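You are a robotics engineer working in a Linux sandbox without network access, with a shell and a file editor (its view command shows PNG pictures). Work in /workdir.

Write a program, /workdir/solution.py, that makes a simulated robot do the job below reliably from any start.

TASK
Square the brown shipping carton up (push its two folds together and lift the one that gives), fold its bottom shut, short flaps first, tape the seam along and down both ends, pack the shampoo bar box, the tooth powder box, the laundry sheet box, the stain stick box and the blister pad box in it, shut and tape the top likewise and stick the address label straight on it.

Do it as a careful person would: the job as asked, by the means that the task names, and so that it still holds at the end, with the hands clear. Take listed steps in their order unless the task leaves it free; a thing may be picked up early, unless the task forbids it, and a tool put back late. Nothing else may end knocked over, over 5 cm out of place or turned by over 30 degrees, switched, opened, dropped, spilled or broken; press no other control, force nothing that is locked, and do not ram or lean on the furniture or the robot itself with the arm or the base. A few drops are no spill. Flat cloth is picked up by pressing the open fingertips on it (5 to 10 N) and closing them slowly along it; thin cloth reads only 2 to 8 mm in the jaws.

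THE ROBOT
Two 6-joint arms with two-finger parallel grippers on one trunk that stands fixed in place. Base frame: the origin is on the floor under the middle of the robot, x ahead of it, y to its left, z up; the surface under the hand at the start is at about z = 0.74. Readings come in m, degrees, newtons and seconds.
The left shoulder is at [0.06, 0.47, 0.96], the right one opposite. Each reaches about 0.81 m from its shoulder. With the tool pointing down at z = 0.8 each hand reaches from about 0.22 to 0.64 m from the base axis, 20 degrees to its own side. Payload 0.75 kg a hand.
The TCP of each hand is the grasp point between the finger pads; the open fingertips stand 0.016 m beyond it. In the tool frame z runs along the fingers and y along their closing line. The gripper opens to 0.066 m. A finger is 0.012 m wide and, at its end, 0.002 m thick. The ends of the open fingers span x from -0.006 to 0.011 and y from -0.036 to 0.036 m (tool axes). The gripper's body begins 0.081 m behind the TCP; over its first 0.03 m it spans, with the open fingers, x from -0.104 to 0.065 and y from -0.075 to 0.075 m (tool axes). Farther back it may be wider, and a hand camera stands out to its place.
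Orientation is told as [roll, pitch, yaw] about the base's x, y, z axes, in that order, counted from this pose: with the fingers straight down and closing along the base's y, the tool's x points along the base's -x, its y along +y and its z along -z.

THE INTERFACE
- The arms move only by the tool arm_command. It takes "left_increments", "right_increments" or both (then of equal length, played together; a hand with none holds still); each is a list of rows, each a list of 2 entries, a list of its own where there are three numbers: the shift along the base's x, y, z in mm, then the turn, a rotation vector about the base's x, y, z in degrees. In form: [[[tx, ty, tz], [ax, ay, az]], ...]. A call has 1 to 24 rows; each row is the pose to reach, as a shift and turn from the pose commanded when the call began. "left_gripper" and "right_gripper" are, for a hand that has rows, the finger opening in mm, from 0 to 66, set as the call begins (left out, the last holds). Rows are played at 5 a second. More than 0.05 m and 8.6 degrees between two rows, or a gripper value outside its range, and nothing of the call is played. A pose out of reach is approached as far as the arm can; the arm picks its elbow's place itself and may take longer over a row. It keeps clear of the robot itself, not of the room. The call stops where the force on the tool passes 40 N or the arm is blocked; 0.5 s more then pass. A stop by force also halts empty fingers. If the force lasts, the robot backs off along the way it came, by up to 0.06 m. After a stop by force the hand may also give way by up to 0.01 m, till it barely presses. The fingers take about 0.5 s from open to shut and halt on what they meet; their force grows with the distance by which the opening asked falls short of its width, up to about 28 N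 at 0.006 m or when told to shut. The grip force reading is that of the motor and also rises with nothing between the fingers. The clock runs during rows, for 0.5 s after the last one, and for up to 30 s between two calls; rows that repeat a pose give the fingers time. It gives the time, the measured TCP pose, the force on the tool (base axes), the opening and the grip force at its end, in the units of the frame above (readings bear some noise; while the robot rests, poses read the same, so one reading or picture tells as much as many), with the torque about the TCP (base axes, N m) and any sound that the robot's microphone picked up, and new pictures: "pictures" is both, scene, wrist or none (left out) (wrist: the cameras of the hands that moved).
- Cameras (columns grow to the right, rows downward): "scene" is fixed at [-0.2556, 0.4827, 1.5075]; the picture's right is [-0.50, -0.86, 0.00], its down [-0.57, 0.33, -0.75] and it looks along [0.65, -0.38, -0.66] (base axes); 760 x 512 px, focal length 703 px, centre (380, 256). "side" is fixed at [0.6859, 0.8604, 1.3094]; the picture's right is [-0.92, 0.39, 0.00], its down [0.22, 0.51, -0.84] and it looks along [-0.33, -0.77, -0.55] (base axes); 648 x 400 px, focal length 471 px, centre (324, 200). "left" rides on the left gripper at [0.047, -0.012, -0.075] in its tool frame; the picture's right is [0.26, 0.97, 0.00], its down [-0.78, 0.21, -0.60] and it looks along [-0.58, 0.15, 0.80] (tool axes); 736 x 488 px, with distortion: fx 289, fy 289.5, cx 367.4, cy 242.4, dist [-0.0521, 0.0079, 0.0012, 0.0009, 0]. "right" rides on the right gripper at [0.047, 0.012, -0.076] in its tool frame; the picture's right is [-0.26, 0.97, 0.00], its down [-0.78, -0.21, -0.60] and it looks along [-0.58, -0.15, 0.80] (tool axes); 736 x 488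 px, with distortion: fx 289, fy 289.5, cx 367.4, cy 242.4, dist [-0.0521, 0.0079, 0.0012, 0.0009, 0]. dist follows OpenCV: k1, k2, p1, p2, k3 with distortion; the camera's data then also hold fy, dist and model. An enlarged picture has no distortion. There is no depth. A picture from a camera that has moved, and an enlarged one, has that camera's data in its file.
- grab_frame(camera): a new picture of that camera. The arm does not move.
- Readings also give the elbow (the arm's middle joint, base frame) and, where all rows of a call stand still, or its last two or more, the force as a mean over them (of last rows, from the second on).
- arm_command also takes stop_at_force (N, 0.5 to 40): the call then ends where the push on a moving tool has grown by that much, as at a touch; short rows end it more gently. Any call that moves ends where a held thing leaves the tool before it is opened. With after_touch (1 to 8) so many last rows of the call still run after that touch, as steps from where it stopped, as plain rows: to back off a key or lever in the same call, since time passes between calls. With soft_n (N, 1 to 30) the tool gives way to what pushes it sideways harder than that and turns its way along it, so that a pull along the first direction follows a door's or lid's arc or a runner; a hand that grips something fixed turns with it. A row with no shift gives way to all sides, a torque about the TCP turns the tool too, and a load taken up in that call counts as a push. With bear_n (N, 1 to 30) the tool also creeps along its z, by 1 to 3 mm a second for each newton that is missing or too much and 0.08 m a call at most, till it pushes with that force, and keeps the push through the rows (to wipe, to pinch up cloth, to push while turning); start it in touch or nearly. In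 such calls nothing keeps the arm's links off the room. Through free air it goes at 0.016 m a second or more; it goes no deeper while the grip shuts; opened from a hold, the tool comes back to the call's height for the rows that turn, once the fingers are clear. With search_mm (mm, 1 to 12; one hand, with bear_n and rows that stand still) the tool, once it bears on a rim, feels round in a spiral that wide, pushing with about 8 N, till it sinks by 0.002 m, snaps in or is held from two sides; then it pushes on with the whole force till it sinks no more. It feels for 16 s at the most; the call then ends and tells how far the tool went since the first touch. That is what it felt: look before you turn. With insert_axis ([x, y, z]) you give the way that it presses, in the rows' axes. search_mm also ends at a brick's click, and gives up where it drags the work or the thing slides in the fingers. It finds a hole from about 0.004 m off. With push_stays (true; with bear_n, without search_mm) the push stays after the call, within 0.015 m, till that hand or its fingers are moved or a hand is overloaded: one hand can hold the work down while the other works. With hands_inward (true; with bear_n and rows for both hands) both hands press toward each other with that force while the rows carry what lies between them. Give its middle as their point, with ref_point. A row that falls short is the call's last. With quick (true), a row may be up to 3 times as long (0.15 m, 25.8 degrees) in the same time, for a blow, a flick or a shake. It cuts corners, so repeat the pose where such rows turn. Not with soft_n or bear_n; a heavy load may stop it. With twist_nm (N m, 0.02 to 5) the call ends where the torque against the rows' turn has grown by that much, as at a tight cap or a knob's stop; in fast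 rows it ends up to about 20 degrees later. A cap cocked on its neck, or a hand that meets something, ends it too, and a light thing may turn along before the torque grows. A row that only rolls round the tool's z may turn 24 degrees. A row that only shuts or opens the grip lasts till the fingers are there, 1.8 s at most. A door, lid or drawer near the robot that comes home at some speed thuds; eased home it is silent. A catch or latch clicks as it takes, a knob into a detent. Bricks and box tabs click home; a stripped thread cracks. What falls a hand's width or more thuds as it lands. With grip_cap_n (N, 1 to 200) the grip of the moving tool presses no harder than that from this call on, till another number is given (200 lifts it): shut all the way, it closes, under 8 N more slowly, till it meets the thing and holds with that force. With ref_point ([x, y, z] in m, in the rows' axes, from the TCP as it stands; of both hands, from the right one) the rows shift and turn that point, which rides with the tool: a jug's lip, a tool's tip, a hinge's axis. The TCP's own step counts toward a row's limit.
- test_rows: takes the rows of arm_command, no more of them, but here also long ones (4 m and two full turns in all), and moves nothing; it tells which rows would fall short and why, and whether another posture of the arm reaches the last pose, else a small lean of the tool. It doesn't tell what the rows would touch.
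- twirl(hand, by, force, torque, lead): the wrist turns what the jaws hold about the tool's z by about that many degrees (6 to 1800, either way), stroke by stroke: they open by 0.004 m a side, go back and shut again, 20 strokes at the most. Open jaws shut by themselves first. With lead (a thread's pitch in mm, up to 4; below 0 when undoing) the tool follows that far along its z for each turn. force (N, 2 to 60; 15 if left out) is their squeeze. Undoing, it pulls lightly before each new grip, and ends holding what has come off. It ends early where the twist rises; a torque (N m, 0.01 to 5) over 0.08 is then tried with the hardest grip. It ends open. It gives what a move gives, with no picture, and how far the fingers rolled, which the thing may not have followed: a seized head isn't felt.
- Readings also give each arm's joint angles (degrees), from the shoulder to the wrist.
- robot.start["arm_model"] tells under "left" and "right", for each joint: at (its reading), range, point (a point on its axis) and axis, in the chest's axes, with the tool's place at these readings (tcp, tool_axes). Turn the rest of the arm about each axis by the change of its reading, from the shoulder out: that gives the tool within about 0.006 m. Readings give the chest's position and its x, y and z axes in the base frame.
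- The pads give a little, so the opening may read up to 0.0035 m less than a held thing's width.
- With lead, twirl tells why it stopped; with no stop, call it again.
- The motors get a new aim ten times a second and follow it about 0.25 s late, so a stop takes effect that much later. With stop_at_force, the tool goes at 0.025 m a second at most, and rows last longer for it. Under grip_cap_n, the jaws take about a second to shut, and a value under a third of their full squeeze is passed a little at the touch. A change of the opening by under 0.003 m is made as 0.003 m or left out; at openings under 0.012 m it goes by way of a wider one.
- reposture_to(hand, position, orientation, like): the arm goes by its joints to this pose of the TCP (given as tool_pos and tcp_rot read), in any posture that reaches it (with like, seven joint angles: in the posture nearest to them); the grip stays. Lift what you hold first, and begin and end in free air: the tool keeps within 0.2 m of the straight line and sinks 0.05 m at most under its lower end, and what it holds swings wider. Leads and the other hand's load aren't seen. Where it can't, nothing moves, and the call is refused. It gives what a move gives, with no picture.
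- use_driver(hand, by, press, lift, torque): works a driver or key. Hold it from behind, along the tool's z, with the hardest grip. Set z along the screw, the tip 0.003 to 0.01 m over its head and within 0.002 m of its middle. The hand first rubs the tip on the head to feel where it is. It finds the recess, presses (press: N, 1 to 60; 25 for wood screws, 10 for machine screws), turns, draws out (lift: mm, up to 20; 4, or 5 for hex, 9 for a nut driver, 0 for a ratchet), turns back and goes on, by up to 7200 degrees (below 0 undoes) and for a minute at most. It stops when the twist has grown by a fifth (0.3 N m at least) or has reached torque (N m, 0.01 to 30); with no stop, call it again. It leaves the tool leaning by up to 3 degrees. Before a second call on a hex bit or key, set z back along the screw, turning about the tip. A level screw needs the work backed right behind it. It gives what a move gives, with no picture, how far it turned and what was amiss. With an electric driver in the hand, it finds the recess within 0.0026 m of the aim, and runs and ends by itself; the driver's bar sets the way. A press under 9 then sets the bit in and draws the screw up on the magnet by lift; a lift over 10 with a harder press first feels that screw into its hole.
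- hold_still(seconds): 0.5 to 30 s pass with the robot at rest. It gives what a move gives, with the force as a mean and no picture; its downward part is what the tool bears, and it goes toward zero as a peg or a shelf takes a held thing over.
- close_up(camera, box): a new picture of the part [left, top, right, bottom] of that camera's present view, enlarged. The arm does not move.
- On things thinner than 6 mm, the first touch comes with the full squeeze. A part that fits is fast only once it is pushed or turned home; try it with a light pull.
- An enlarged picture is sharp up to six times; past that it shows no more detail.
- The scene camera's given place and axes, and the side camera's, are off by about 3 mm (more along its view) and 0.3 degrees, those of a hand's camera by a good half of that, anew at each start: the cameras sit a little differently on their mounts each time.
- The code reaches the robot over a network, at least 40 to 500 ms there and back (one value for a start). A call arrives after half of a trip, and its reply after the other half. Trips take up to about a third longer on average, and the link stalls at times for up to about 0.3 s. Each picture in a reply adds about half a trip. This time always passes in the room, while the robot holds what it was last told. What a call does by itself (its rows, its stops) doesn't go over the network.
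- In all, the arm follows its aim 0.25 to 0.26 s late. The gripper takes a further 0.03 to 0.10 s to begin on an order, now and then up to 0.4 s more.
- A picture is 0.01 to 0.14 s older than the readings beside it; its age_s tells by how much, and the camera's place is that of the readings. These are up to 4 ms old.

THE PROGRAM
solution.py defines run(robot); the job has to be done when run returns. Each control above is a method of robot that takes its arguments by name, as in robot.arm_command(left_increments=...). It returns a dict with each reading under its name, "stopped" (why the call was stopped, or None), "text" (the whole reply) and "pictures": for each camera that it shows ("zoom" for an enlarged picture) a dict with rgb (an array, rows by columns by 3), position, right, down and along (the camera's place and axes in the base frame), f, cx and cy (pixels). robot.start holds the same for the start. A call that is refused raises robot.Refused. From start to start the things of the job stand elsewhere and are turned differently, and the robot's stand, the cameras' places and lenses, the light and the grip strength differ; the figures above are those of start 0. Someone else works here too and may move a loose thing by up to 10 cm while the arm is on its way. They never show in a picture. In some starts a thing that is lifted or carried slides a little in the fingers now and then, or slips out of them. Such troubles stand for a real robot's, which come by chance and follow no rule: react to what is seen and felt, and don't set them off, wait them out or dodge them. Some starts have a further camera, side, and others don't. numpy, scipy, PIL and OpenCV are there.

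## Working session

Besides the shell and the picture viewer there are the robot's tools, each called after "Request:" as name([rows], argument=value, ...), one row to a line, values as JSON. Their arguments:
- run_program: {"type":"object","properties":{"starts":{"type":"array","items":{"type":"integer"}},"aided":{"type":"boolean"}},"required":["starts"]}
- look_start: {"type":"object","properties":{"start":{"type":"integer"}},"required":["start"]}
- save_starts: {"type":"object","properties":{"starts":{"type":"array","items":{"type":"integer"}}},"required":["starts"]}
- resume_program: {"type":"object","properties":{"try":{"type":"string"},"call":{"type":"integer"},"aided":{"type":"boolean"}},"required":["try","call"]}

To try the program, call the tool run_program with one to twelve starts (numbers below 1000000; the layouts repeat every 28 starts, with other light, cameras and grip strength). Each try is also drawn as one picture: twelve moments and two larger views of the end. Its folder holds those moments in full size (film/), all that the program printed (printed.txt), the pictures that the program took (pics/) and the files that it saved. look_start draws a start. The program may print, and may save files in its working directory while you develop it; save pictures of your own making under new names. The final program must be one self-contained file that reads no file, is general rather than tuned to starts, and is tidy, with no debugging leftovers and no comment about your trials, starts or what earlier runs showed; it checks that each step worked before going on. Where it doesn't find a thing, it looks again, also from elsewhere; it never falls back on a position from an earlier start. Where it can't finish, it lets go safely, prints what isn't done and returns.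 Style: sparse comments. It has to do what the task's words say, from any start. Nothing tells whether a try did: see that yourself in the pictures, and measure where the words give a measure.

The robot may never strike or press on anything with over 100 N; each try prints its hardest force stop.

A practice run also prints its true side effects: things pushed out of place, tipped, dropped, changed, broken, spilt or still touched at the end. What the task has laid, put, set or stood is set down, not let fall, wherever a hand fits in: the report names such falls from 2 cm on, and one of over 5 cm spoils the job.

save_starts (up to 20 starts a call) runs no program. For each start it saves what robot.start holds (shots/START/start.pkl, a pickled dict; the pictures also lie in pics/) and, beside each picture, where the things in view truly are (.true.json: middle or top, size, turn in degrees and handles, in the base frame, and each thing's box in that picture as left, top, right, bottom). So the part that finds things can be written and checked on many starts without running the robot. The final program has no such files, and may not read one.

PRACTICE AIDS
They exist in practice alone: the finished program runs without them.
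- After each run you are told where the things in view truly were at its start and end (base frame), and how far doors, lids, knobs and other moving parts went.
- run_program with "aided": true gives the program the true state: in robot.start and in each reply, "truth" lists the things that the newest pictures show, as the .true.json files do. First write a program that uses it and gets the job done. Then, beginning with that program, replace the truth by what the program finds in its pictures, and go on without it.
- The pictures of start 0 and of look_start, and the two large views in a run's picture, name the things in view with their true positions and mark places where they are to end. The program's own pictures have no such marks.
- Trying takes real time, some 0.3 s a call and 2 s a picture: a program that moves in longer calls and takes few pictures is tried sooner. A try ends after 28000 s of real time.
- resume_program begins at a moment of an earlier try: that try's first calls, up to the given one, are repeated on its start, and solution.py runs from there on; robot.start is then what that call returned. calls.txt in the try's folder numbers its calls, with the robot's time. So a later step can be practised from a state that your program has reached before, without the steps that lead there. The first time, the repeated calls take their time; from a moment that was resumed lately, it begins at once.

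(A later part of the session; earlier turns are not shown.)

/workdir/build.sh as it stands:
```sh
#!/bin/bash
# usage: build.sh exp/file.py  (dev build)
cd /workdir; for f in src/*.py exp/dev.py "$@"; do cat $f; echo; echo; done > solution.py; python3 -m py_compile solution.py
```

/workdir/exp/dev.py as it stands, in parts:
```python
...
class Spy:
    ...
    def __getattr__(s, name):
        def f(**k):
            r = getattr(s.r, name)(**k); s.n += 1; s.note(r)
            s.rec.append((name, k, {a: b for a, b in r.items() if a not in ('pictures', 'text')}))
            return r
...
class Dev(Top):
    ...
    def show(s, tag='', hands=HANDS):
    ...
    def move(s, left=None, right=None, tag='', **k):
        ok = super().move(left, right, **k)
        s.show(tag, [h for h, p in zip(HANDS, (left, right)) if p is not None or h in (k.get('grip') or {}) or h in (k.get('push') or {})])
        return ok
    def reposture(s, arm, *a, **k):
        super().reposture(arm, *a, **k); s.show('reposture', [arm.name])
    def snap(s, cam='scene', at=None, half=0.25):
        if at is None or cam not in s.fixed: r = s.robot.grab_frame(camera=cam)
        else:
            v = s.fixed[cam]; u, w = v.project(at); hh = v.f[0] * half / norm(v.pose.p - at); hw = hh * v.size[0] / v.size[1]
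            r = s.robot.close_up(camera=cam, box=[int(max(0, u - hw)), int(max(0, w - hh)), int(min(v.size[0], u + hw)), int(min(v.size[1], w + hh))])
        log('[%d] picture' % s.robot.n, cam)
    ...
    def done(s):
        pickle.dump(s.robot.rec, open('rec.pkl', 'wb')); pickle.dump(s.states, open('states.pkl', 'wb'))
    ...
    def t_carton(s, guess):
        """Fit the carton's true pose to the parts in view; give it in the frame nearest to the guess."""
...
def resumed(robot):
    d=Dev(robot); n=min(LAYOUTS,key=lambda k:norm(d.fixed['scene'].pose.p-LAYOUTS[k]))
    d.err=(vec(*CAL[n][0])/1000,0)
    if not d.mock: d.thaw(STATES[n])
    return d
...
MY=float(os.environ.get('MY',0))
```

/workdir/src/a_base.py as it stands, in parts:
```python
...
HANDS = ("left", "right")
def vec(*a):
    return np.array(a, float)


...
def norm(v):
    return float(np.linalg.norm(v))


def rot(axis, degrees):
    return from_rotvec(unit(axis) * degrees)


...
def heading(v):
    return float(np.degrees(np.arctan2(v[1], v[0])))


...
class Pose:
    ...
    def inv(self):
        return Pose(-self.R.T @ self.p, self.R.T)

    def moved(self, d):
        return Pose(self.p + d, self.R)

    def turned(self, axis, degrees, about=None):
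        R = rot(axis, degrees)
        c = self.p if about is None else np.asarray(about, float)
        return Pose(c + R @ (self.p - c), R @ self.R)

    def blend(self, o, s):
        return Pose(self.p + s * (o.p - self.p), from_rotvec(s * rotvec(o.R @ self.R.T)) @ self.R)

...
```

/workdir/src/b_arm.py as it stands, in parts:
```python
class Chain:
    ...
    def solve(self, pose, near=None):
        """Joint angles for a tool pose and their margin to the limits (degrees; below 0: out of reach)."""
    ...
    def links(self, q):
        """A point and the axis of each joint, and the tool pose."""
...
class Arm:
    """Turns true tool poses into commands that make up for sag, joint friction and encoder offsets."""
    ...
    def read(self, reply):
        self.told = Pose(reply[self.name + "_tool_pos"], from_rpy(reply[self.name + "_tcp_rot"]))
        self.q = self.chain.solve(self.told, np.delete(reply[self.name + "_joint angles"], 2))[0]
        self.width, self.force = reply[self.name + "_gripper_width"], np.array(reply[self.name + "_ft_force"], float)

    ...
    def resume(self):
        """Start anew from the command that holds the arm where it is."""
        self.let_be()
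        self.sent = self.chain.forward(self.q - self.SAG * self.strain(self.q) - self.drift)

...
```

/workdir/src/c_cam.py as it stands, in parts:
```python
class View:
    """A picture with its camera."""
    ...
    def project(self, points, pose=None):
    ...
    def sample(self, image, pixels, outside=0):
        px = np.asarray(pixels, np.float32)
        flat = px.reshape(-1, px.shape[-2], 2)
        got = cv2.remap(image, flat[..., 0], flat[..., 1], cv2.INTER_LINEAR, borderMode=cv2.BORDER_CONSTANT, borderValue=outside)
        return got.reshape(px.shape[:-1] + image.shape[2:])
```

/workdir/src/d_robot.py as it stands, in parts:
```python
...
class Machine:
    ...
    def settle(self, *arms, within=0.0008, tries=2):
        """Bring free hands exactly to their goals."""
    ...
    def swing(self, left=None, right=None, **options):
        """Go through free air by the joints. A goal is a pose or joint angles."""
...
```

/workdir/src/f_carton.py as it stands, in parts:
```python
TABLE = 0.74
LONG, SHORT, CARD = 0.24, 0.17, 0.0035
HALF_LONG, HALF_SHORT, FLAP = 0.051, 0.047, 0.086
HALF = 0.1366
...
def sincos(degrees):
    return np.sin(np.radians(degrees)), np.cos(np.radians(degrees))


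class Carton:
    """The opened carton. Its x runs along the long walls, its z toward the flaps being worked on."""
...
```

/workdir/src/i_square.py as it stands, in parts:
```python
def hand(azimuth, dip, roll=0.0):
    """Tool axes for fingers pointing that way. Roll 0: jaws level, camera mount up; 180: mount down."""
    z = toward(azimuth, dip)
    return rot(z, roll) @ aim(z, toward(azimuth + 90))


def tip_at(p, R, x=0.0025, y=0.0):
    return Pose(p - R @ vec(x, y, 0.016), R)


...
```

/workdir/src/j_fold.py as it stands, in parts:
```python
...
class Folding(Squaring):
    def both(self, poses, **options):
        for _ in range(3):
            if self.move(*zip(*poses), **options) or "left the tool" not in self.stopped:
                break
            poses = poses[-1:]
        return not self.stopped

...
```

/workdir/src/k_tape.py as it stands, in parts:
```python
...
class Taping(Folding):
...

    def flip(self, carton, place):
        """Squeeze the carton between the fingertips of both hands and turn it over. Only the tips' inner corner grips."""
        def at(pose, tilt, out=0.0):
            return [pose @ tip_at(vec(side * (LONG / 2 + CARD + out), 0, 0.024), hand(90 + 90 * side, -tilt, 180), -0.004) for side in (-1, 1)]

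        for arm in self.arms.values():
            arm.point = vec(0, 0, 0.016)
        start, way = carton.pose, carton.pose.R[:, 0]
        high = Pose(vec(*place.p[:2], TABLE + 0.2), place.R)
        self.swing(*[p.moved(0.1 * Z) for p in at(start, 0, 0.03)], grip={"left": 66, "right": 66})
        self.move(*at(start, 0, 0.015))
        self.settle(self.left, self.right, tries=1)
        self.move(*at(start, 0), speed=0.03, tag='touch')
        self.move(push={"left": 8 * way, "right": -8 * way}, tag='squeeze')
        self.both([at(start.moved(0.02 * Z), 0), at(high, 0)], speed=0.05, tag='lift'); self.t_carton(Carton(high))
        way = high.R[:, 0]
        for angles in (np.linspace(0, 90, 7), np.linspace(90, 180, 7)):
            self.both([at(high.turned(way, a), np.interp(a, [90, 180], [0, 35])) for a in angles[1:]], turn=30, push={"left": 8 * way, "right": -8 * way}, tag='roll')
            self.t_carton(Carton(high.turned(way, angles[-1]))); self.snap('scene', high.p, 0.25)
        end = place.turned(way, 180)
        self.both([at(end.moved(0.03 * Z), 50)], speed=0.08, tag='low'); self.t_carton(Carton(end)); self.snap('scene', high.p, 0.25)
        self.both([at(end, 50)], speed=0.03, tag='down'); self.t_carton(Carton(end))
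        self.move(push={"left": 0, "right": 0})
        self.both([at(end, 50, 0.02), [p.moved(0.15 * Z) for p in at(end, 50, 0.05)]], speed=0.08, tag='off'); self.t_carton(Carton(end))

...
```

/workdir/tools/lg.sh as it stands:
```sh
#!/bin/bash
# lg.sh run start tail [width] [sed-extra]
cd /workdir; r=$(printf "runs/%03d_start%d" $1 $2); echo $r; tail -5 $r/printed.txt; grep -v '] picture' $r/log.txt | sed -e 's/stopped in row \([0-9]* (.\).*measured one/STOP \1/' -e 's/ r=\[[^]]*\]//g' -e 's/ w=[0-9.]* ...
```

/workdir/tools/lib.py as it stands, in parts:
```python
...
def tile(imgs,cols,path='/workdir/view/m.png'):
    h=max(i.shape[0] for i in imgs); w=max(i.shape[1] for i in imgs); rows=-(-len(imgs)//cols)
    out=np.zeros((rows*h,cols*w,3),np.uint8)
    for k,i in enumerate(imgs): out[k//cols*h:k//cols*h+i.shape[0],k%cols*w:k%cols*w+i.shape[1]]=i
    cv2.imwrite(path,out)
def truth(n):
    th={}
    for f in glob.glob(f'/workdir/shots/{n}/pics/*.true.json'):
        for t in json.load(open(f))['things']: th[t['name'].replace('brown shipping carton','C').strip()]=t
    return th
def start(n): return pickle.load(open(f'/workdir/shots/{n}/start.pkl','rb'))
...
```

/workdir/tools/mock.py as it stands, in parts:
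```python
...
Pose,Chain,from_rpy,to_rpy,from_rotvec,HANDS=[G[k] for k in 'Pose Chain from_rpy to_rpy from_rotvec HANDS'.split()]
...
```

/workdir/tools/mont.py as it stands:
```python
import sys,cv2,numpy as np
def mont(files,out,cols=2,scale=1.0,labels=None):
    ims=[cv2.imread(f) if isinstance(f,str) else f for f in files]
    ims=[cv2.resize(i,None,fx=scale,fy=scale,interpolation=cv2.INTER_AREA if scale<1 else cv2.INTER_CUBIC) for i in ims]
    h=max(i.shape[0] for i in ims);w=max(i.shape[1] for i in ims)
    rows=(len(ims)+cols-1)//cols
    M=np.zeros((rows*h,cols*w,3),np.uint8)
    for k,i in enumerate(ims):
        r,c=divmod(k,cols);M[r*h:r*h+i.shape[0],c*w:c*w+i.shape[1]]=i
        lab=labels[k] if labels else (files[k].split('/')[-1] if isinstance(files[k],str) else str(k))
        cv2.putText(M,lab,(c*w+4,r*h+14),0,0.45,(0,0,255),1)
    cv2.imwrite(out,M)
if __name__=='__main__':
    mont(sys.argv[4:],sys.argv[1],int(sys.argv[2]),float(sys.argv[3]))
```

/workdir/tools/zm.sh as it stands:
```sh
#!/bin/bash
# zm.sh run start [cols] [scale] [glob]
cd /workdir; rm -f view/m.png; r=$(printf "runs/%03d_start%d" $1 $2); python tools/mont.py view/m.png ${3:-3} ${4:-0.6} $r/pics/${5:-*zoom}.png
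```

```bash
cd /workdir && tools/lg.sh 52 9 200 250 's/# .*//' | grep -E "squeeze|^carton|STOP" | cut -c1-130
```

```text
carton [389.4, 6.6, 875.5] yaw -76.0 z [-0. 0.01 1. ] th 89.7 parts 9 res 1.8 bbf=90.3 btf=0.5 fbf=90.3 lbf=90.0 lw=89.7 rbf=90.0 
[181] squeeze 180 20 t=313.6 | l [352 144 891] d=[0.8 2.5 -1.6] F=[-3 12 1] | r [422 -134 895] d=[1.8 -1.6 0.2] F=[0 -11 2] 
carton [389.4, 7.1, 875.5] yaw -75.4 z [-0. -0. 1.] th 89.7 parts 10 res 1.9 bbf=90.3 btf=0.5 fbf=90.3 lbf=90.0 lw=89.7 rbf=90.0 C
carton [389.0, 7.1, 875.5] yaw -75.7 z [-0. 0. 1.] th 89.7 parts 10 res 1.6 bbf=90.2 btf=0.5 fbf=90.2 lbf=90.0 lw=89.7 rbf=90.0 C=
[193] squeeze 180 24 t=326.4 | l [351 144 892] d=[0.1 2.3 -3.0] F=[-5 15 1] | r [421 -134 894] d=[1.1 -2.0 -0.7] F=[3 -13 1] 
carton [389.1, 7.0, 875.5] yaw -75.3 z [ 0. -0. 1.] th 89.7 parts 10 res 2.2 bbf=90.2 btf=0.5 fbf=90.2 lbf=90.0 lw=89.7 rbf=90.0 C
carton [389.0, 7.5, 875.4] yaw -75.3 z [-0. -0. 1.] th 89.7 parts 10 res 2.1 bbf=90.2 btf=0.5 fbf=90.2 lbf=89.9 lw=89.7 rbf=89.9 C
[205] squeeze 180 27 t=339.2 | l [351 143 893] d=[1.2 1.8 -3.0] F=[-6 15 3] | r [425 -134 897] d=[3.6 -2.8 0.5] F=[0 -11 0] 
carton [389.6, 7.3, 875.6] yaw -74.7 z [-0.01 -0. 1. ] th 89.7 parts 10 res 2.1 bbf=90.2 btf=0.5 fbf=90.2 lbf=89.9 lw=89.7 rbf=89.
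carton [389.0, 7.7, 875.5] yaw -74.8 z [-0. 0. 1.] th 89.7 parts 10 res 2.0 bbf=90.2 btf=0.5 fbf=90.2 lbf=89.9 lw=89.7 rbf=89.9 C=
[220] squeeze 0 10 t=360.8 | l [348 141 895] d=[-0.9 1.1 -0.8] F=[-5 12 1] | r [423 -130 896] d=[0.8 -0.6 0.0] F=[3 -11 1] 
carton [387.8, 8.1, 895.5] yaw -74.5 z [ 0. -0.01 1. ] th 89.7 parts 10 res 1.5 bbf=90.2 btf=0.5 fbf=90.2 lbf=89.9 lw=89.7 rbf=89.
carton [390.0, 9.0, 875.4] yaw -74.2 z [-0. -0. 1.] th 89.7 parts 10 res 2.0 bbf=90.2 btf=0.5 fbf=90.2 lbf=89.9 lw=89.7 rbf=89.9 C
[232] squeeze 0 16 t=373.8 | l [348 141 897] d=[-0.5 0.4 -0.2] F=[-5 11 2] | r [427 -129 898] d=[2.7 -1.3 0.1] F=[-4 -12 2] 
carton [390.5, 9.1, 895.7] yaw -74.0 z [-0. -0. 1.] th 89.7 parts 10 res 2.1 bbf=90.1 btf=0.5 fbf=90.1 lbf=89.9 lw=89.7 rbf=89.9 C
carton [389.4, 9.3, 875.4] yaw -74.0 z [-0. 0. 1.] th 89.7 parts 10 res 1.8 bbf=90.1 btf=0.5 fbf=90.1 lbf=89.9 lw=89.7 rbf=89.9 C=
[244] squeeze 0 21 t=386.8 | l [348 142 897] d=[0.3 1.8 -1.2] F=[-4 12 2] | r [425 -129 899] d=[0.7 -1.6 -0.4] F=[-2 -11 3] 
carton [389.3, 9.5, 875.4] yaw -73.4 z [-0. -0. 1.] th 89.7 parts 10 res 1.8 bbf=90.1 btf=0.5 fbf=90.1 lbf=89.8 lw=89.7 rbf=89.8 C
carton [388.9, 10.2, 875.4] yaw -73.4 z [-0. -0. 1.] th 89.7 parts 10 res 2.1 bbf=90.1 btf=0.5 fbf=90.1 lbf=89.8 lw=89.7 rbf=89.8 
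[256] squeeze 0 26 t=399.6 | l [346 143 900] d=[0.4 1.9 -0.0] F=[-7 14 3] | r [428 -127 899] d=[3.0 -1.3 -1.2] F=[2 -12 0] 
carton [389.0, 10.4, 875.4] yaw -72.8 z [-0. -0. 1.] th 89.7 parts 10 res 1.9 bbf=90.1 btf=0.5 fbf=90.1 lbf=89.8 lw=89.7 rbf=89.8 
carton [388.8, 10.7, 875.4] yaw -73.0 z [0. 0. 1.] th 89.7 parts 10 res 1.9 bbf=90.1 btf=0.5 fbf=90.1 lbf=89.8 lw=89.7 rbf=89.8 C=
```

```bash
cd /workdir && cat tools/layouts3.py | head -50; ls tools view; cat tools/rect.py
```

```text
exec(open('/workdir/tools/lib.py').read())
for n in range(28):
    th=truth(n); F=flat_from(th); m=F@vec(0.085,0,0); s=start(n)
    g=th.get('red tape gun'); l=th.get('address label')
    b=' '.join('%s(%d,%d)'%(k[:2],t['centre'][0]*100,t['centre'][1]*100) for k,t in th.items() if k.endswith('box') and 'goal' not in k)
    print(n,'flat %d,%d/%d'%(m[0]*100,m[1]*100,heading(F.R[:,0])),'gun %s'%(g and (np.round(np.array(g['centre'][:2])*100).tolist(),g['yaw']),),'lab %s'%(l and '%d,%d/%d'%(l['centre'][0]*100,l['centre'][1]*100,l['yaw'])),b)
tools:
an1.py
an2.py
an3.py
an4.py
an5.py
an6.py
an7.py
ckpt.py
d_cal.py
d_close.py
d_fork.py
d_fork2.py
d_fork3.py
d_gun.py
d_gun2.py
d_stand.py
d_tape.py
d_tape2.py
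d_twist.py
felt.py
last.sh
layouts.py
layouts2.py
layouts3.py
lg.sh
lib.py
mock.py
mont.py
pics.py
rect.py
servo2.py
st.sh
stiff.py
t_cal.py
t_ik.py
tri.py
zm.sh

view:
m.png
m0.png
m1.png
m2.png
"""rect.py PIC.png cx cy yaw z half out"""
import sys,json,numpy as np,cv2
G={'__name__':'x'}; exec(open('/workdir/src/a_base.py').read()+'\n'+open('/workdir/src/c_cam.py').read(),G); globals().update({k:v for k,v in G.items() if k[0]!='_'})
f=sys.argv[1]; cx,cy,yaw,z,half=map(float,sys.argv[2:7])
j=json.load(open(f[:-4]+'.json')); j['rgb']=cv2.imread(f)[...,::-1]; v=View(j)
n=800; u=np.linspace(-half,half,n); U,V=np.meshgrid(u,-u)
P=Pose([cx,cy,z],rot(Z,yaw))@np.dstack([U,V,0*U]); im=v.sample(np.ascontiguousarray(v.rgb),v.project(P))[...,::-1].copy()
for g in np.arange(-0.2,0.21,0.02):
    k=int((g+half)/(2*half)*n); c=(255,255,255) if abs(g)<1e-6 else (90,90,90)
    o=im.copy(); cv2.line(o,(k,0),(k,n),c); cv2.line(o,(0,k),(n,k),c); im=cv2.addWeighted(im,.6,o,.4,0)
cv2.imwrite(sys.argv[7],im[200:600])
```

```bash
cd /workdir && cat > tools/maps.py <<'E'
exec(open('/workdir/tools/lib.py').read())
ims=[]
for n in range(int(sys.argv[1]),int(sys.argv[2])):
    s=start(n); S=0.004
    xs=np.arange(0.9,0.1,-S); ys=np.arange(0.75,-0.75,-S); Yg,Xg=np.meshgrid(ys,xs); P=np.dstack([Xg,Yg,0*Xg+0.75])
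    a,b=[View(s['pictures'][k]) for k in('scene','side')]
    A,B=[v.sample(np.ascontiguousarray(v.rgb),v.project(P)) for v in(a,b)]
    im=np.where((A.max(2)<60)[...,None],B,A)[...,::-1].copy()
    px=lambda p:(int((0.75-p[1])/S),int((0.9-p[0])/S))
    cv2.circle(im,px((0.39,0)),int(0.155/S),(0,255,0),1)
    for k,t in truth(n).items():
        if k.endswith('box') and 'goal' not in k or 'label' in k or 'gun' in k: cv2.circle(im,px(t['centre']),2,(255,0,255),-1)
    cv2.putText(im,str(n),(3,14),0,0.5,(0,0,255),1); ims.append(im)
tile(ims,4)
E
python tools/maps.py 0 28
```

```text
(no output)
```

View /workdir/view/m.png

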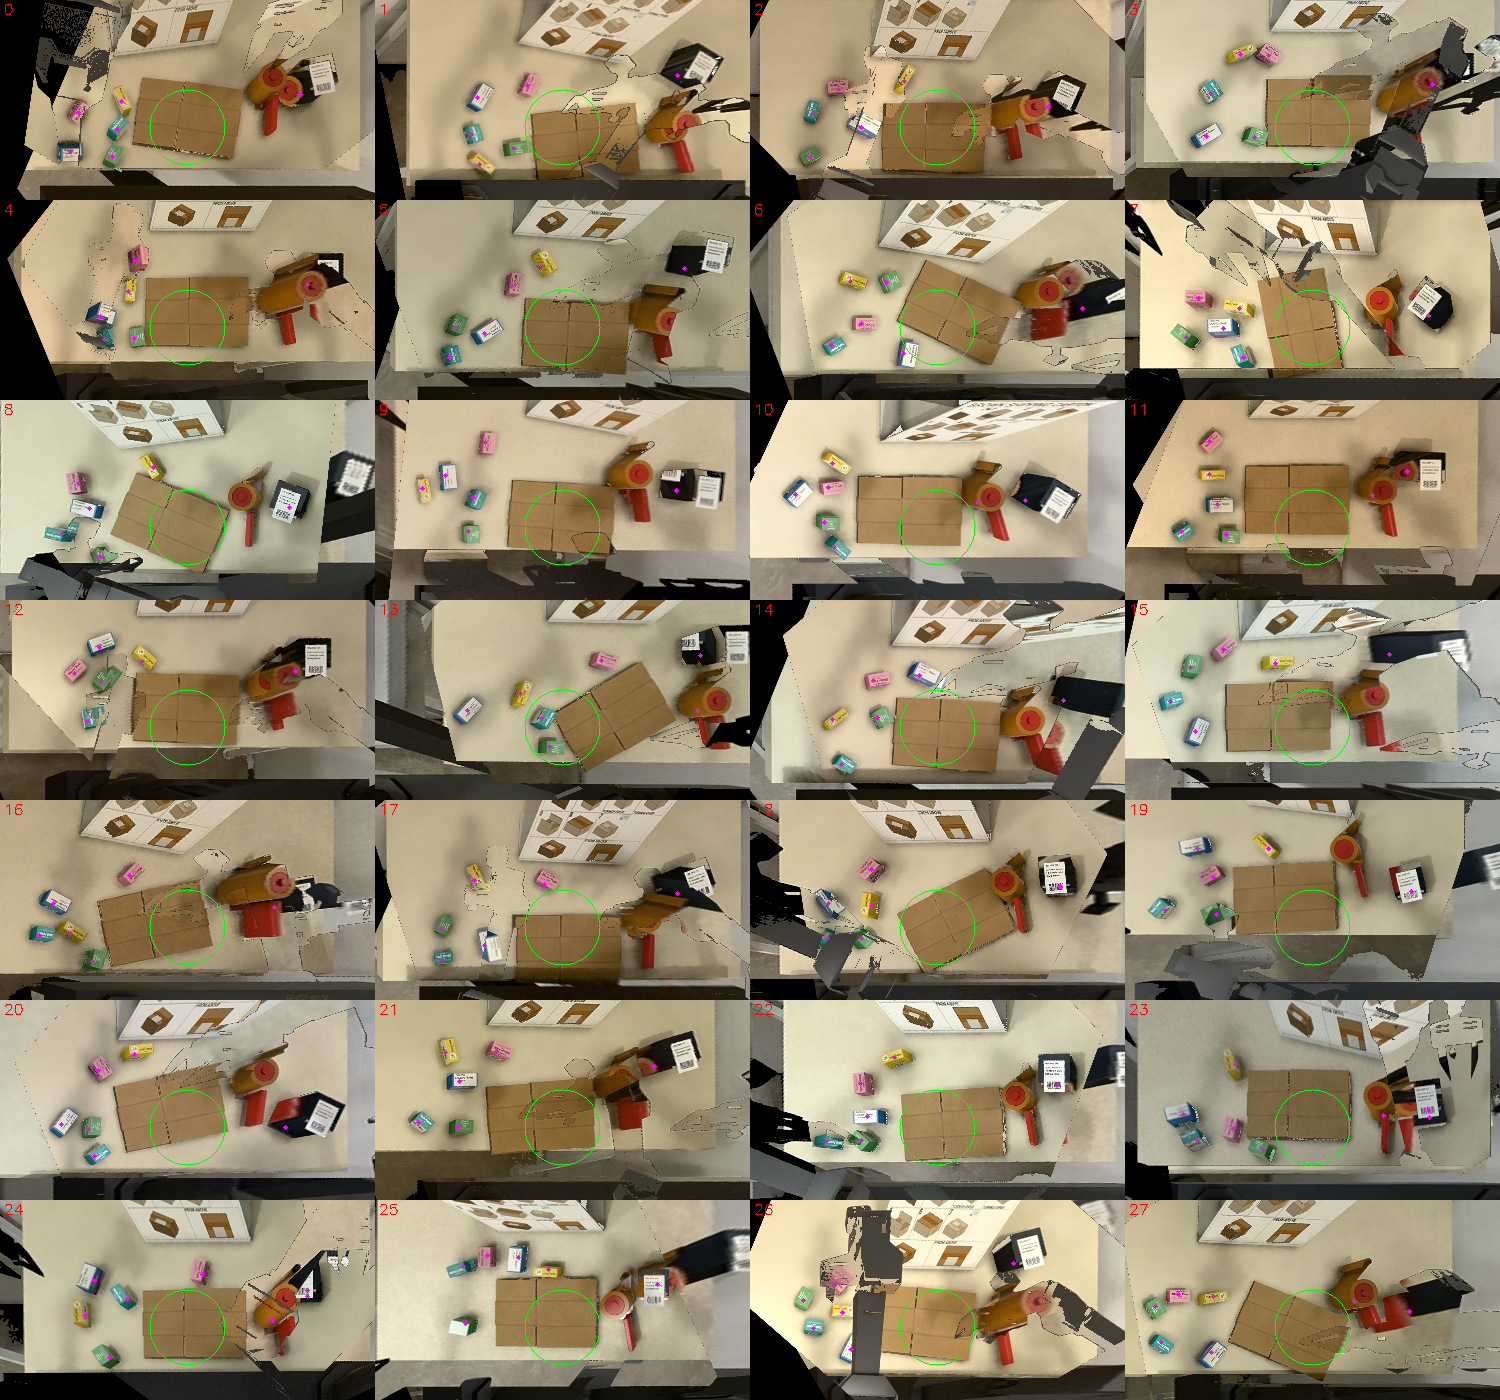

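```bash
cd /workdir && python - <<'E'
s=open('src/k_tape.py').read()
i=s.index('    def flip(self')
s=s[:i]+'''    def roll_over(self, start, end, spot, dip):
        """Squeeze the carton's ends between the fingertips and roll it on by a quarter turn. They grip only when nearly square to the card."""
        def at(pose, out=0.0, up=0.0):
            return [(pose @ tip_at(vec(side * (LONG / 2 + CARD + out), 0.049, spot), hand(90 + 90 * side, dip, 180))).moved(up * Z) for side in (-1, 1)]

        def aloft(s):
            pose = start.blend(end, s)
            corners = pose @ np.array([(0, y * (SHORT / 2 + CARD), z) for y in (-1, 1) for z in (HALF_LONG + CARD, -HALF)])
            return pose.moved((TABLE + 0.022 - corners[:, 2].min()) * Z)

        squeeze = lambda pose, force: {"left": force * pose.R[:, 0], "right": -force * pose.R[:, 0]}
        for arm in self.arms.values():
            arm.point = vec(0.0025, 0, 0.016)
        self.swing(*at(start, 0.025, 0.03), grip={"left": 42, "right": 42})
        self.move(*at(start, 0.015))
        self.settle(self.left, self.right, tries=1)
        self.move(*at(start), speed=0.03, tag='touch')
        self.move(push=squeeze(start, 8), tag='squeeze')
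        self.both([at(aloft(0))], speed=0.04, tag='lift'); self.t_carton(Carton(aloft(0)))
        self.both([at(aloft(s)) for s in np.linspace(0, 1, 10)[1:]], speed=0.08, turn=30, push=squeeze(end, 8), tag='roll'); self.t_carton(Carton(aloft(1)))
        self.snap('scene', end.p, 0.25)
        self.both([at(end)], speed=0.03, tag='down')
        self.move(push=squeeze(end, 0))
        self.both([at(end, 0.018), at(end, 0.025, 0.03)], speed=0.08, tag='off')

    def flip(self, carton, place):
        way = place.R[:, 0]
        lying = Pose(vec(*place.p[:2] - 0.03 * place.R[:2, 1], TABLE + SHORT / 2 + CARD), rot(way, 90) @ place.R)
        self.roll_over(carton.pose, lying, 0.028, 6)
        self.roll_over(self.t_carton(Carton(lying)).pose, place.turned(way, 180), -0.058, -11)
        return self.t_carton(Carton(place))

class Top(Taping): pass
'''
open('src/k_tape.py','w').write(s)
E
cat > exp/e28.py <<'E'
def run(robot):
    d=resumed(robot); L,Rt=d.left,d.right
    try:
        if not d.mock: L.resume(); Rt.resume()
        c=d.t_carton(Carton(Pose([0.39,MY,TABLE+HALF],rot(Z,-90))))
        def at(pose,tilt,roll,out=0.0,z=0.02):
            return [pose@tip_at(vec(side*(LONG/2+CARD+out),0,z),hand(90+90*side,tilt,roll),0.0075 if roll else -0.0025) for side in(-1,1)]
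        d.reposture(Rt,at(c.pose,30,180,0.03,0.15)[1])
        d.swing(*at(c.pose,10,180,0.03,0.12))
        c=d.flip(c,Pose([0.39,0.02,TABLE+HALF_LONG+CARD],rot(Z,-90)))
        d.snap('scene',c.pose.p,0.2); d.snap('side',c.pose.p,0.2); d.keep['c']=c.pose; d.show()
    finally: d.done()
E
./build.sh exp/state.py exp/e28.py && python tools/mock.py 9; grep -o "q=\[[^]]*\]" /tmp/mock/log.txt | tail -36 | paste - - 
```

```text
start 9 calls 26 t 40
q=[19 36 108 102 74 36]	q=[19 36 108 102 74 36]
q=[22 36 107 103 74 36]	q=[22 36 107 103 74 36]
q=[22 31 109 101 73 39]	q=[22 31 109 101 73 39]
q=[26 30 136 119 83 -78]	q=[33 31 132 126 80 -76]
q=[26 35 134 120 85 -81]	q=[33 35 130 126 82 -79]
q=[24 35 135 120 85 -81]	q=[31 35 131 127 82 -79]
q=[19 26 138 114 84 -77]	q=[27 27 135 121 81 -76]
q=[12 39 104 92 89 -54]	q=[18 41 101 96 86 -53]
q=[14 44 102 93 88 -58]	q=[19 45 99 97 85 -56]
q=[14 45 103 92 88 -57]	q=[19 46 100 97 85 -56]
q=[16 45 102 94 87 -57]	q=[21 46 98 99 84 -55]
q=[18 45 102 95 87 -57]	q=[24 46 98 99 84 -55]
q=[18 40 103 94 87 -54]	q=[24 41 100 98 84 -53]
q=[24 28 131 107 72 -159]	q=[31 29 127 113 69 -158]
q=[24 32 129 108 73 -163]	q=[31 33 125 114 70 -161]
q=[22 32 130 108 73 -163]	q=[29 33 126 114 70 -161]
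q=[18 24 133 102 73 -158]	q=[25 25 130 108 70 -157]
q=[18 24 133 102 73 -158]	q=[25 25 130 108 70 -157]
```

Request:
resume_program(try="047_start9", call=171, aided=true)

```text
start 9: the program ran to its end; ended at 345 s after 42 calls; force stops 0; side effects: none; picture: runs/053_start9/film.png
truly, at the start (base frame, m): brown shipping carton middle [0.447, 0.091, 0.742], turned -94.0 degrees; shampoo bar box middle [0.374, 0.376, 0.757], turned -178.0 degrees; brown shipping carton inside top [0.402, 0.095, 0.828], turned -94.0 degrees; tooth powder box middle [0.51, 0.356, 0.758], turned -23.0 degrees; laundry sheet box middle [0.598, 0.466, 0.755], turned 5.0 degrees; stain stick box middle [0.545, 0.561, 0.756], turned -170.0 degrees; blister pad box middle [0.732, 0.308, 0.753], turned -6.0 degrees; address label middle [0.538, -0.456, 0.815], turned -97.0 degrees; brown shipping carton back bottom flap middle [0.34, -0.071, 0.752], turned to 0.0 degrees (shut 90.0, open 0.0); brown shipping carton right bottom flap middle [0.341, -0.106, 0.745], turned to -0.0 degrees (shut 90.0, open 0.0); brown shipping carton front bottom flap middle [0.353, 0.098, 0.742], turned to 0.0 degrees (shut 90.0, open 0.0); brown shipping carton back wall middle [0.434, -0.078, 0.752], turned to 178.0 degrees (shut 90.0, open 0.0); brown shipping carton left bottom flap middle [0.36, 0.133, 0.749], turned to 0.0 degrees (shut 90.0, open 0.0); brown shipping carton left wall middle [0.449, 0.126, 0.749], turned to 2.0 degrees (shut 90.0, open 0.0); brown shipping carton back top flap middle [0.527, -0.085, 0.752], turned to 0.0 degrees (shut 90.0, open 0.0); brown shipping carton front top flap middle [0.54, 0.084, 0.742], turned to 0.0 degrees (shut 90.0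, open 0.0)
truly, at the end (base frame, m): brown shipping carton middle [0.305, 0.024, 0.792], turned 90.0 degrees; shampoo bar box middle [0.374, 0.376, 0.757], turned -178.0 degrees; tooth powder box middle [0.51, 0.356, 0.758], turned -23.0 degrees; laundry sheet box middle [0.598, 0.466, 0.755], turned 5.0 degrees; stain stick box middle [0.545, 0.561, 0.756], turned -170.0 degrees; blister pad box middle [0.732, 0.308, 0.753], turned -6.0 degrees; address label middle [0.538, -0.456, 0.815], turned -97.0 degrees; brown shipping carton right top flap middle [0.392, 0.145, 0.882], turned to 1.4 degrees (shut 90.0, open 0.0); brown shipping carton left top flap middle [0.391, -0.097, 0.882], turned to 1.4 degrees (shut 90.0, open 0.0); brown shipping carton right wall middle [0.392, 0.146, 0.792], turned to 89.7 degrees (shut 90.0, open 0.0); brown shipping carton left wall middle [0.392, -0.098, 0.792], turned to 89.7 degrees (shut 90.0, open 0.0); brown shipping carton front top flap middle [0.305, 0.024, 0.886], turned to 0.4 degrees (shut 90.0, open 0.0); brown shipping carton right bottom flap middle [0.392, 0.102, 0.746], turned to 89.9 degrees (shut 90.0, open 0.0); brown shipping carton left bottom flap middle [0.391, -0.055, 0.746], turned to 89.9 degrees (shut 90.0, open 0.0); brown shipping carton back top flap middle [0.478, 0.024, 0.886], turned to 0.3 degrees (shut 90.0, open 0.0); brown shipping carton front bottom flap middle [0.348, 0.024, 0.742], turned to 90.2 degrees (shut 90.0, open 0.0)
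truly, parts that move: brown shipping carton back bottom flap turns from 90 (shut) to 0 (open) degrees: 0 at the start, 0 to 90.3 on the way, 90.2 at the end; brown shipping carton right bottom flap turns from 90 (shut) to 0 (open) degrees: -0 at the start, -0 to 90 on the way, 89.9 at the end; brown shipping carton front bottom flap turns from 90 (shut) to 0 (open) degrees: 0 at the start, 0 to 90.3 on the way, 90.2 at the end; brown shipping carton back wall turns from 90 (shut) to 0 (open) degrees: 178 at the start, 90.3 to 178 on the way, 90.3 at the end; brown shipping carton left bottom flap turns from 90 (shut) to 0 (open) degrees: 0 at the start, 0 to 90 on the way, 89.9 at the end; brown shipping carton left wall turns from 90 (shut) to 0 (open) degrees: 2 at the start, 2 to 89.7 on the way, 89.7 at the end; brown shipping carton back top flap turns from 90 (shut) to 0 (open) degrees: 0 at the start, 0 to 0.3 on the way, 0.3 at the end; brown shipping carton front top flap turns from 90 (shut) to 0 (open) degrees: 0 at the start, 0 to 0.4 on the way, 0.4 at the end
```

```bash
cd /workdir && tools/lg.sh 53 9 45 200 's/[bflr]bf=[0-9.]* //g'; tools/zm.sh 53 9 3 0.55
```

```text
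runs/053_start9
carton [389.4, 6.6, 875.5] yaw -76.0 z [-0. 0.01 1. ] th 89.7 parts 9 res 1.8 btf=0.5 lw=89.7 C=[474, 27, 876]/104/90
[176] reposture t=306.1 | r [425 -161 1031] d=[-0.0 -0.0 -0.0] F=[-8 -2 -1] # btf=0.5 lw=89.7 C=[474 27 876]/104/90
[177] t=308.4 | l [344 171 992] d=[-0.8 0.4 2.8] F=[6 -3 -2] | r [425 -161 995] d=[-1.9 -0.6 2.7] F=[0 1 3] # btf=0.5 lw=89.7 C=[474 27 876]/104/90
[178] t=309.6 | l [394 176 933] d=[0.2 -0.1 1.1] F=[-4 2 3] | r [472 -143 937] d=[-1.0 1.0 3.8] F=[-8 -2 3] # btf=0.5 lw=89.7 C=[474 27 876]/104/90
[179] t=310.7 | l [397 167 904] d=[0.6 0.6 2.3] F=[-5 2 3] | r [470 -133 909] d=[-1.0 0.7 5.0] F=[-7 -3 3] # btf=0.5 lw=89.7 C=[474 27 876]/104/90
[180] t=311.7 | l [396 166 901] d=[-0.1 -0.2 -0.8] F=[-5 2 4] | r [471 -133 903] d=[-0.1 0.7 -1.1] F=[-7 -2 3] # btf=0.5 lw=89.7 C=[474 27 876]/104/90
[181] touch t=313.1 | l [399 152 901] d=[-0.4 0.2 -0.7] F=[-4 4 4] | r [468 -122 904] d=[1.3 -2.1 0.0] F=[-8 -2 2] # btf=0.5 lw=89.7 C=[474 29 876]/104/90
[182] squeeze t=314.6 | l [399 152 900] d=[-0.4 0.7 -1.9] F=[-6 13 2] | r [469 -122 903] d=[1.9 -2.1 -0.2] F=[1 -11 3] # btf=0.5 lw=89.7 C=[475 29 876]/104/90
[183] lift t=316.1 | l [397 151 923] d=[-3.0 -0.4 -1.6] F=[2 6 -8] | r [466 -122 923] d=[-0.9 -2.8 -3.6] F=[7 -7 -6] # btf=0.5 lw=89.7 C=[472 28 898]/104/90
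carton [387.7, 7.2, 897.0] yaw -75.7 z [-0. -0.02 1. ] th 89.7 parts 10 res 1.8 btf=0.5 lw=89.7 C=[472, 28, 898]/104/90
[186] roll t=320.7 | l [332 162 899] d=[-0.4 2.0 -0.2] F=[2 7 2] | r [331 -121 901] d=[-1.9 -0.9 1.6] F=[2 -8 2] # btf=0.5 lw=89.7 C=[358 25 936]/90/179
carton [359.2, 24.2, 849.1] yaw -89.8 z [-1. -0. -0.] th 89.7 parts 10 res 2.0 btf=0.5 lw=89.7 C=[358, 25, 936]/90/179
[190] down t=323.2 | l [334 161 880] d=[0.7 1.8 2.2] F=[-3 12 7] | r [332 -121 880] d=[-1.0 -1.0 2.2] F=[-5 -13 7] # btf=0.5 lw=89.7 C=[359 24 916]/90/180
[191] t=324.6 | l [333 161 878] d=[0.6 1.7 0.6] F=[2 1 1] | r [332 -121 878] d=[-1.0 -1.4 0.7] F=[1 0 0] # btf=0.5 lw=89.7 C=[359 24 915]/90/180
[192] off t=326.1 | l [330 185 908] d=[-2.4 0.7 0.3] F=[3 -2 -7] | r [331 -145 909] d=[-1.9 -0.3 2.0] F=[3 2 -8] # btf=0.5 lw=89.7 C=[359 24 915]/90/180
carton [360.0, 24.2, 828.5] yaw -89.8 z [-1. -0. -0.] th 89.7 parts 10 res 2.0 btf=0.5 lw=89.7 C=[359, 24, 915]/90/180
[195] t=328.1 | l [418 186 907] d=[-1.4 0.4 -0.1] F=[-4 1 3] | r [419 -143 910] d=[-1.9 -1.6 2.9] F=[-4 -1 4] # btf=0.5 lw=89.7 C=[359 24 915]/90/180
[196] t=329.2 | l [418 175 879] d=[-1.6 -0.4 1.3] F=[-5 1 5] | r [418 -132 881] d=[-2.4 0.3 3.3] F=[-5 -3 4] # btf=0.5 lw=89.7 C=[359 24 915]/90/180
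[197] t=330.1 | l [420 175 877] d=[0.7 -0.4 -1.1] F=[-5 2 4] | r [421 -132 877] d=[0.5 0.2 -0.4] F=[-6 -1 4] # btf=0.5 lw=89.7 C=[359 24 915]/90/180
[198] touch t=331.5 | l [421 161 877] d=[2.1 0.7 -0.6] F=[-5 2 4] | r [424 -119 878] d=[3.3 -2.0 0.1] F=[-7 -5 4] # btf=0.5 lw=89.7 C=[360 25 915]/91/180
[199] squeeze t=333.0 | l [421 160 877] d=[2.0 -0.6 -0.9] F=[-5 9 2] | r [422 -116 878] d=[2.1 0.8 0.3] F=[-5 -9 5] # btf=0.5 ltf=5.9 lw=89.7 rtf=6.0 C=[360 26 916]/90/180
[200] lift t=334.4 | l [420 160 897] d=[0.7 -0.5 -2.5] F=[8 5 -8] | r [420 -116 899] d=[-0.4 1.4 -0.9] F=[8 -6 -6] # btf=0.5 ltf=6.2 lw=89.7 rtf=6.4 C=[358 27 936]/90/180
carton [358.6, 27.1, 849.2] yaw -90.0 z [-1. -0. -0.01] th 89.7 parts 10 res 2.1 btf=0.5 ltf=6.2 lw=89.7 rtf=6.4 C=[357, 27, 936]/90/180
[203] roll t=338.9 | l [341 158 880] d=[0.3 -0.3 -0.5] F=[1 7 1] | r [340 -118 880] d=[-0.7 0.5 0.3] F=[1 -7 3] # ltf=6.2 lw=89.7 rtf=6.4 C=[305 23 812]/90/89
carton [391.4, 23.8, 813.1] yaw -90.0 z [ 0.01 -0. -1. ] th 89.7 parts 10 res 1.7 ltf=6.2 lw=89.7 rtf=6.4 C=[305, 23, 812]/90/89
[207] down t=341.4 | l [342 157 860] d=[1.0 -1.5 2.1] F=[-3 11 7] | r [341 -118 860] d=[-0.4 0.8 1.7] F=[-4 -10 5] # ltf=9.0 lw=89.7 rtf=8.1 C=[305 23 792]/90/90
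[208] t=342.9 | l [341 159 858] d=[0.4 0.6 0.4] F=[3 1 2] | r [341 -119 859] d=[0.4 -0.7 1.0] F=[1 -2 2] # ltf=3.5 lw=89.7 rtf=2.7 C=[305 24 792]/90/90
[209] off t=344.4 | l [341 183 888] d=[0.2 -0.4 0.1] F=[4 -1 -5] | r [340 -144 889] d=[-0.7 -0.2 1.4] F=[4 4 -8] # ltf=1.4 lw=89.7 rtf=1.4 C=[305 24 792]/90/90
carton [391.4, 23.9, 792.8] yaw -90.2 z [0. 0. 1.] th 89.7 parts 10 res 2.1 ltf=1.4 lw=89.7 rtf=1.4 C=[305, 24, 792]/90/90
[213] t=344.4 | l [341 183 888] d=[0.2 -0.4 0.1] F=[4 -1 -5] | r [340 -144 889] d=[-0.7 -0.2 1.4] F=[4 4 -8] # ltf=1.4 lw=89.7 rtf=1.4 C=[305 24 792]/90/90
```

View /workdir/view/m.png

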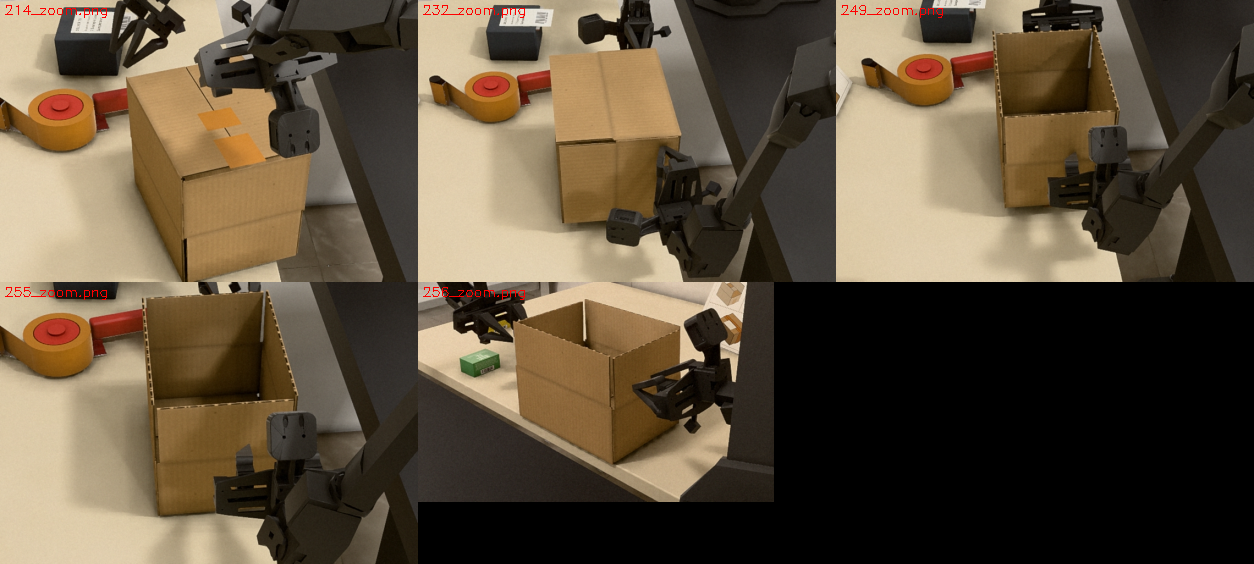

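```bash
cd /workdir && sed -i '/^class Top(Taping): pass/d' src/k_tape.py && cat > src/l_pack.py <<'E'
SIZES = {"shampoo bar": (0.07, 0.05, 0.034), "tooth powder": (0.07, 0.045, 0.036), "laundry sheet": (0.1, 0.052, 0.03),
         "stain stick": (0.095, 0.034, 0.032), "blister pad": (0.08, 0.048, 0.026)}


def grid(*axes):
    return np.stack(np.meshgrid(*axes, indexing="ij"), -1).reshape(-1, len(axes))


BODY = np.vstack([grid((-0.02, 0.02), np.linspace(-0.075, 0.075, 5), (-0.081, -0.12)), grid((-0.104, -0.06), (-0.021, 0.021), (-0.081, -0.13)),
                  grid([0.065], (-0.022, 0.022), (-0.072, -0.1)), grid((-0.033, 0.033), (-0.033, 0.033), (-0.16, -0.21))])


def fingers(jaws):
    return np.array([(x, side * (jaws / 2 + y), z) for side in (-1, 1) for x in (-0.006, 0.008) for y, z in ((0.002, 0.016), (0.007, -0.005), (0.012, -0.03))])


class Block:
    """An upright cuboid."""

    def __init__(self, pose, size):
        self.pose, self.size, self.yaw = pose, np.array(size, float), heading(pose.R[:, 0])

    def distance(self, points):
        d = np.abs(self.pose.inv() @ points) - self.size / 2
        return np.linalg.norm(np.maximum(d, 0), axis=-1) + np.minimum(d.max(-1), 0)

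    def corners(self):
        return self.pose @ (grid(*[(-0.5, 0.5)] * 3) * self.size)


PLATFORM = Block(Pose([-0.2, 0, 0.44]), (0.76, 1.6, 0.8))


def box_grip(box, pitch, shift=0.0):
    """The hand in the box's frame, leaning toward its x. The box's middle lies `shift` ahead of the pads."""
    return tip_at(vec(0.01 * sincos(pitch)[0] - shift, 0, max(0.006 + 0.006 * abs(sincos(pitch)[0]) - box.size[2] / 2, -0.011)), hand(0, 90 - pitch))


def jaws_for(box):
    return min(box.size[1] + 0.02, 0.066)


def room(arm, pose, jaws, blocks):
    """How far the hand and forearm stay from the blocks, and the joints from their limits."""
    q, margin = arm.chain.solve(pose)
    joints = arm.chain.links(q)[0]
    forearm = np.linspace(joints[4], joints[2], 6)
    points = pose @ np.vstack([fingers(jaws), BODY])
    gaps = [(pose @ BODY)[:, 2].min() - TABLE] + [min(b.distance(points).min(), b.distance(forearm).min() - 0.04) for b in blocks + [PLATFORM]]
    return min(gaps), margin


def best_grip(arm, box, blocks, pitches, shifts=(0, -0.014, 0.014), skews=((0, 0),)):
    """The roomiest way to take a box: its score, the box's pose as it will be held, and the hand in the box's frame."""
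    best = -np.inf, None, None
    for k, (yaw, roll) in enumerate(skews):
        for turn in (0, 180):
            held = box.pose @ Pose(vec(0, 0, 0.03 * sincos(abs(roll))[0] * 0.8), rot(Z, turn + yaw) @ rot(X, roll))
            for pitch in pitches:
                for shift in shifts:
                    grip = box_grip(box, pitch, shift)
                    gap, margin = room(arm, held @ grip, 0.066 if k else jaws_for(box), blocks)
                    score = min(1000 * gap - 2, margin / 2 - 8, 12) - 0.1 * abs(pitch - pitches[0]) - 50 * abs(shift - shifts[0]) - 0.15 * abs(yaw) - 0.3 * abs(roll)
                    if gap > 0.002 and margin > 16 and score > best[0]:
                        best = score, held, grip
    return best


class Top(Taping): pass
E
cat > tools/d_pick.py <<'E'
exec(open('/workdir/tools/lib.py').read())
import time
for n in range(28):
    th=truth(n); s=start(n); L,R=[Arm(h,s) for h in HANDS]
    B={k:Block(Pose(th[k+' box']['centre'],rot(Z,th[k+' box']['yaw'])),SIZES[k]) for k in SIZES if k+' box' in th}
    for k in B: assert np.allclose(sorted(th[k+' box']['size']),sorted(SIZES[k]),atol=0.0011),th[k+' box']
    C=Block(Pose([0.39,0.02,0.835],rot(Z,-90)),(0.25,0.18,0.19)); out=[]
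    for k,b in B.items():
        o=[x for x in B.values() if x is not b]
        f=lambda arm,blocks,p,**kw:best_grip(arm,b,blocks,p,**kw)[1] is not None
        t=('N' if f(L,o+[C],(-4,4,-10)) else '')+('F' if f(L,o+[C],(26,20,32)) else '')
        if not t:
            t='l' if f(L,o,range(0,61,10)) else 'r' if f(R,o,range(0,61,10)) else ''
            sk=[(0,0),(22,0),(-22,0),(0,15),(0,-15),(22,15),(22,-15),(-22,15),(-22,-15)]
            t=t or ('lskew' if f(L,o,range(0,61,10),skews=sk) else 'rskew' if f(R,o,range(0,61,10),skews=sk) else 'NONE')
            t+='(%d,%d/%d)'%(*(100*b.pose.p[:2]),b.yaw)
        out.append(k[:2]+':'+t)
    print(n,' '.join(out))
E
time python tools/d_pick.py
```

```text
0 sh:NF to:NF la:NF st:NF bl:NF
1 sh:NF to:NF la:NF st:NF bl:l(55,14/-23)
2 sh:NF to:NF la:NF st:l(57,13/-31) bl:NF
3 sh:NF to:NF la:NF st:lskew(68,28/-67) bl:NONE(67,17/-122)
4 sh:l(34,21/-171) to:NF la:NF st:NF bl:lskew(65,20/-172)
5 sh:NF to:NF la:NF st:NONE(63,8/30) bl:NF
6 sh:F to:NF la:l(28,13/168) st:NF bl:NF
7 sh:NF to:NF la:NF st:NF bl:NF
8 sh:NF to:NF la:NF st:NONE(63,13/-146) bl:NF
9 sh:NF to:NF la:NF st:NF bl:NONE(73,30/-5)
10 sh:NF to:NF la:NF st:lskew(64,41/-124) bl:NF
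11 sh:NF to:NF la:NF st:NF bl:NONE(73,41/-44)
12 sh:NF to:NF la:lskew(71,35/109) st:NONE(65,18/48) bl:NF
13 sh:l(31,5/85) to:l(42,8/148) la:NF st:l(52,16/-18) bl:NONE(65,-15/-105)
14 sh:NF to:NF la:NONE(60,7/-115) st:NF bl:NF
15 sh:NF to:NF la:NF st:NONE(64,14/89) bl:lskew(70,35/128)
16 sh:N to:NF la:NF st:NF bl:NF
17 sh:NF to:NF la:NF st:NF bl:NONE(56,7/-121)
18 sh:NF to:NF la:NF st:NF bl:F
19 sh:NF to:NF la:NONE(70,45/100) st:NONE(70,17/-134) bl:NF
20 sh:NF to:NF la:NF st:NONE(68,21/95) bl:NF
21 sh:NF to:NF la:NF st:F bl:NONE(69,26/67)
22 sh:NF to:NF la:NF st:NONE(66,17/107) bl:NF
23 sh:NF to:NF la:NF st:F bl:NF
24 sh:NF to:NF la:NF st:NF bl:NONE(60,-6/165)
25 sh:NF to:F la:NONE(67,17/174) st:NONE(62,5/86) bl:F
26 sh:NF to:NF la:N st:NF bl:NF
27 sh:NF to:NF la:NF st:NF bl:NF
real	0m13.850s
user	0m13.149s
sys	0m0.240s
```

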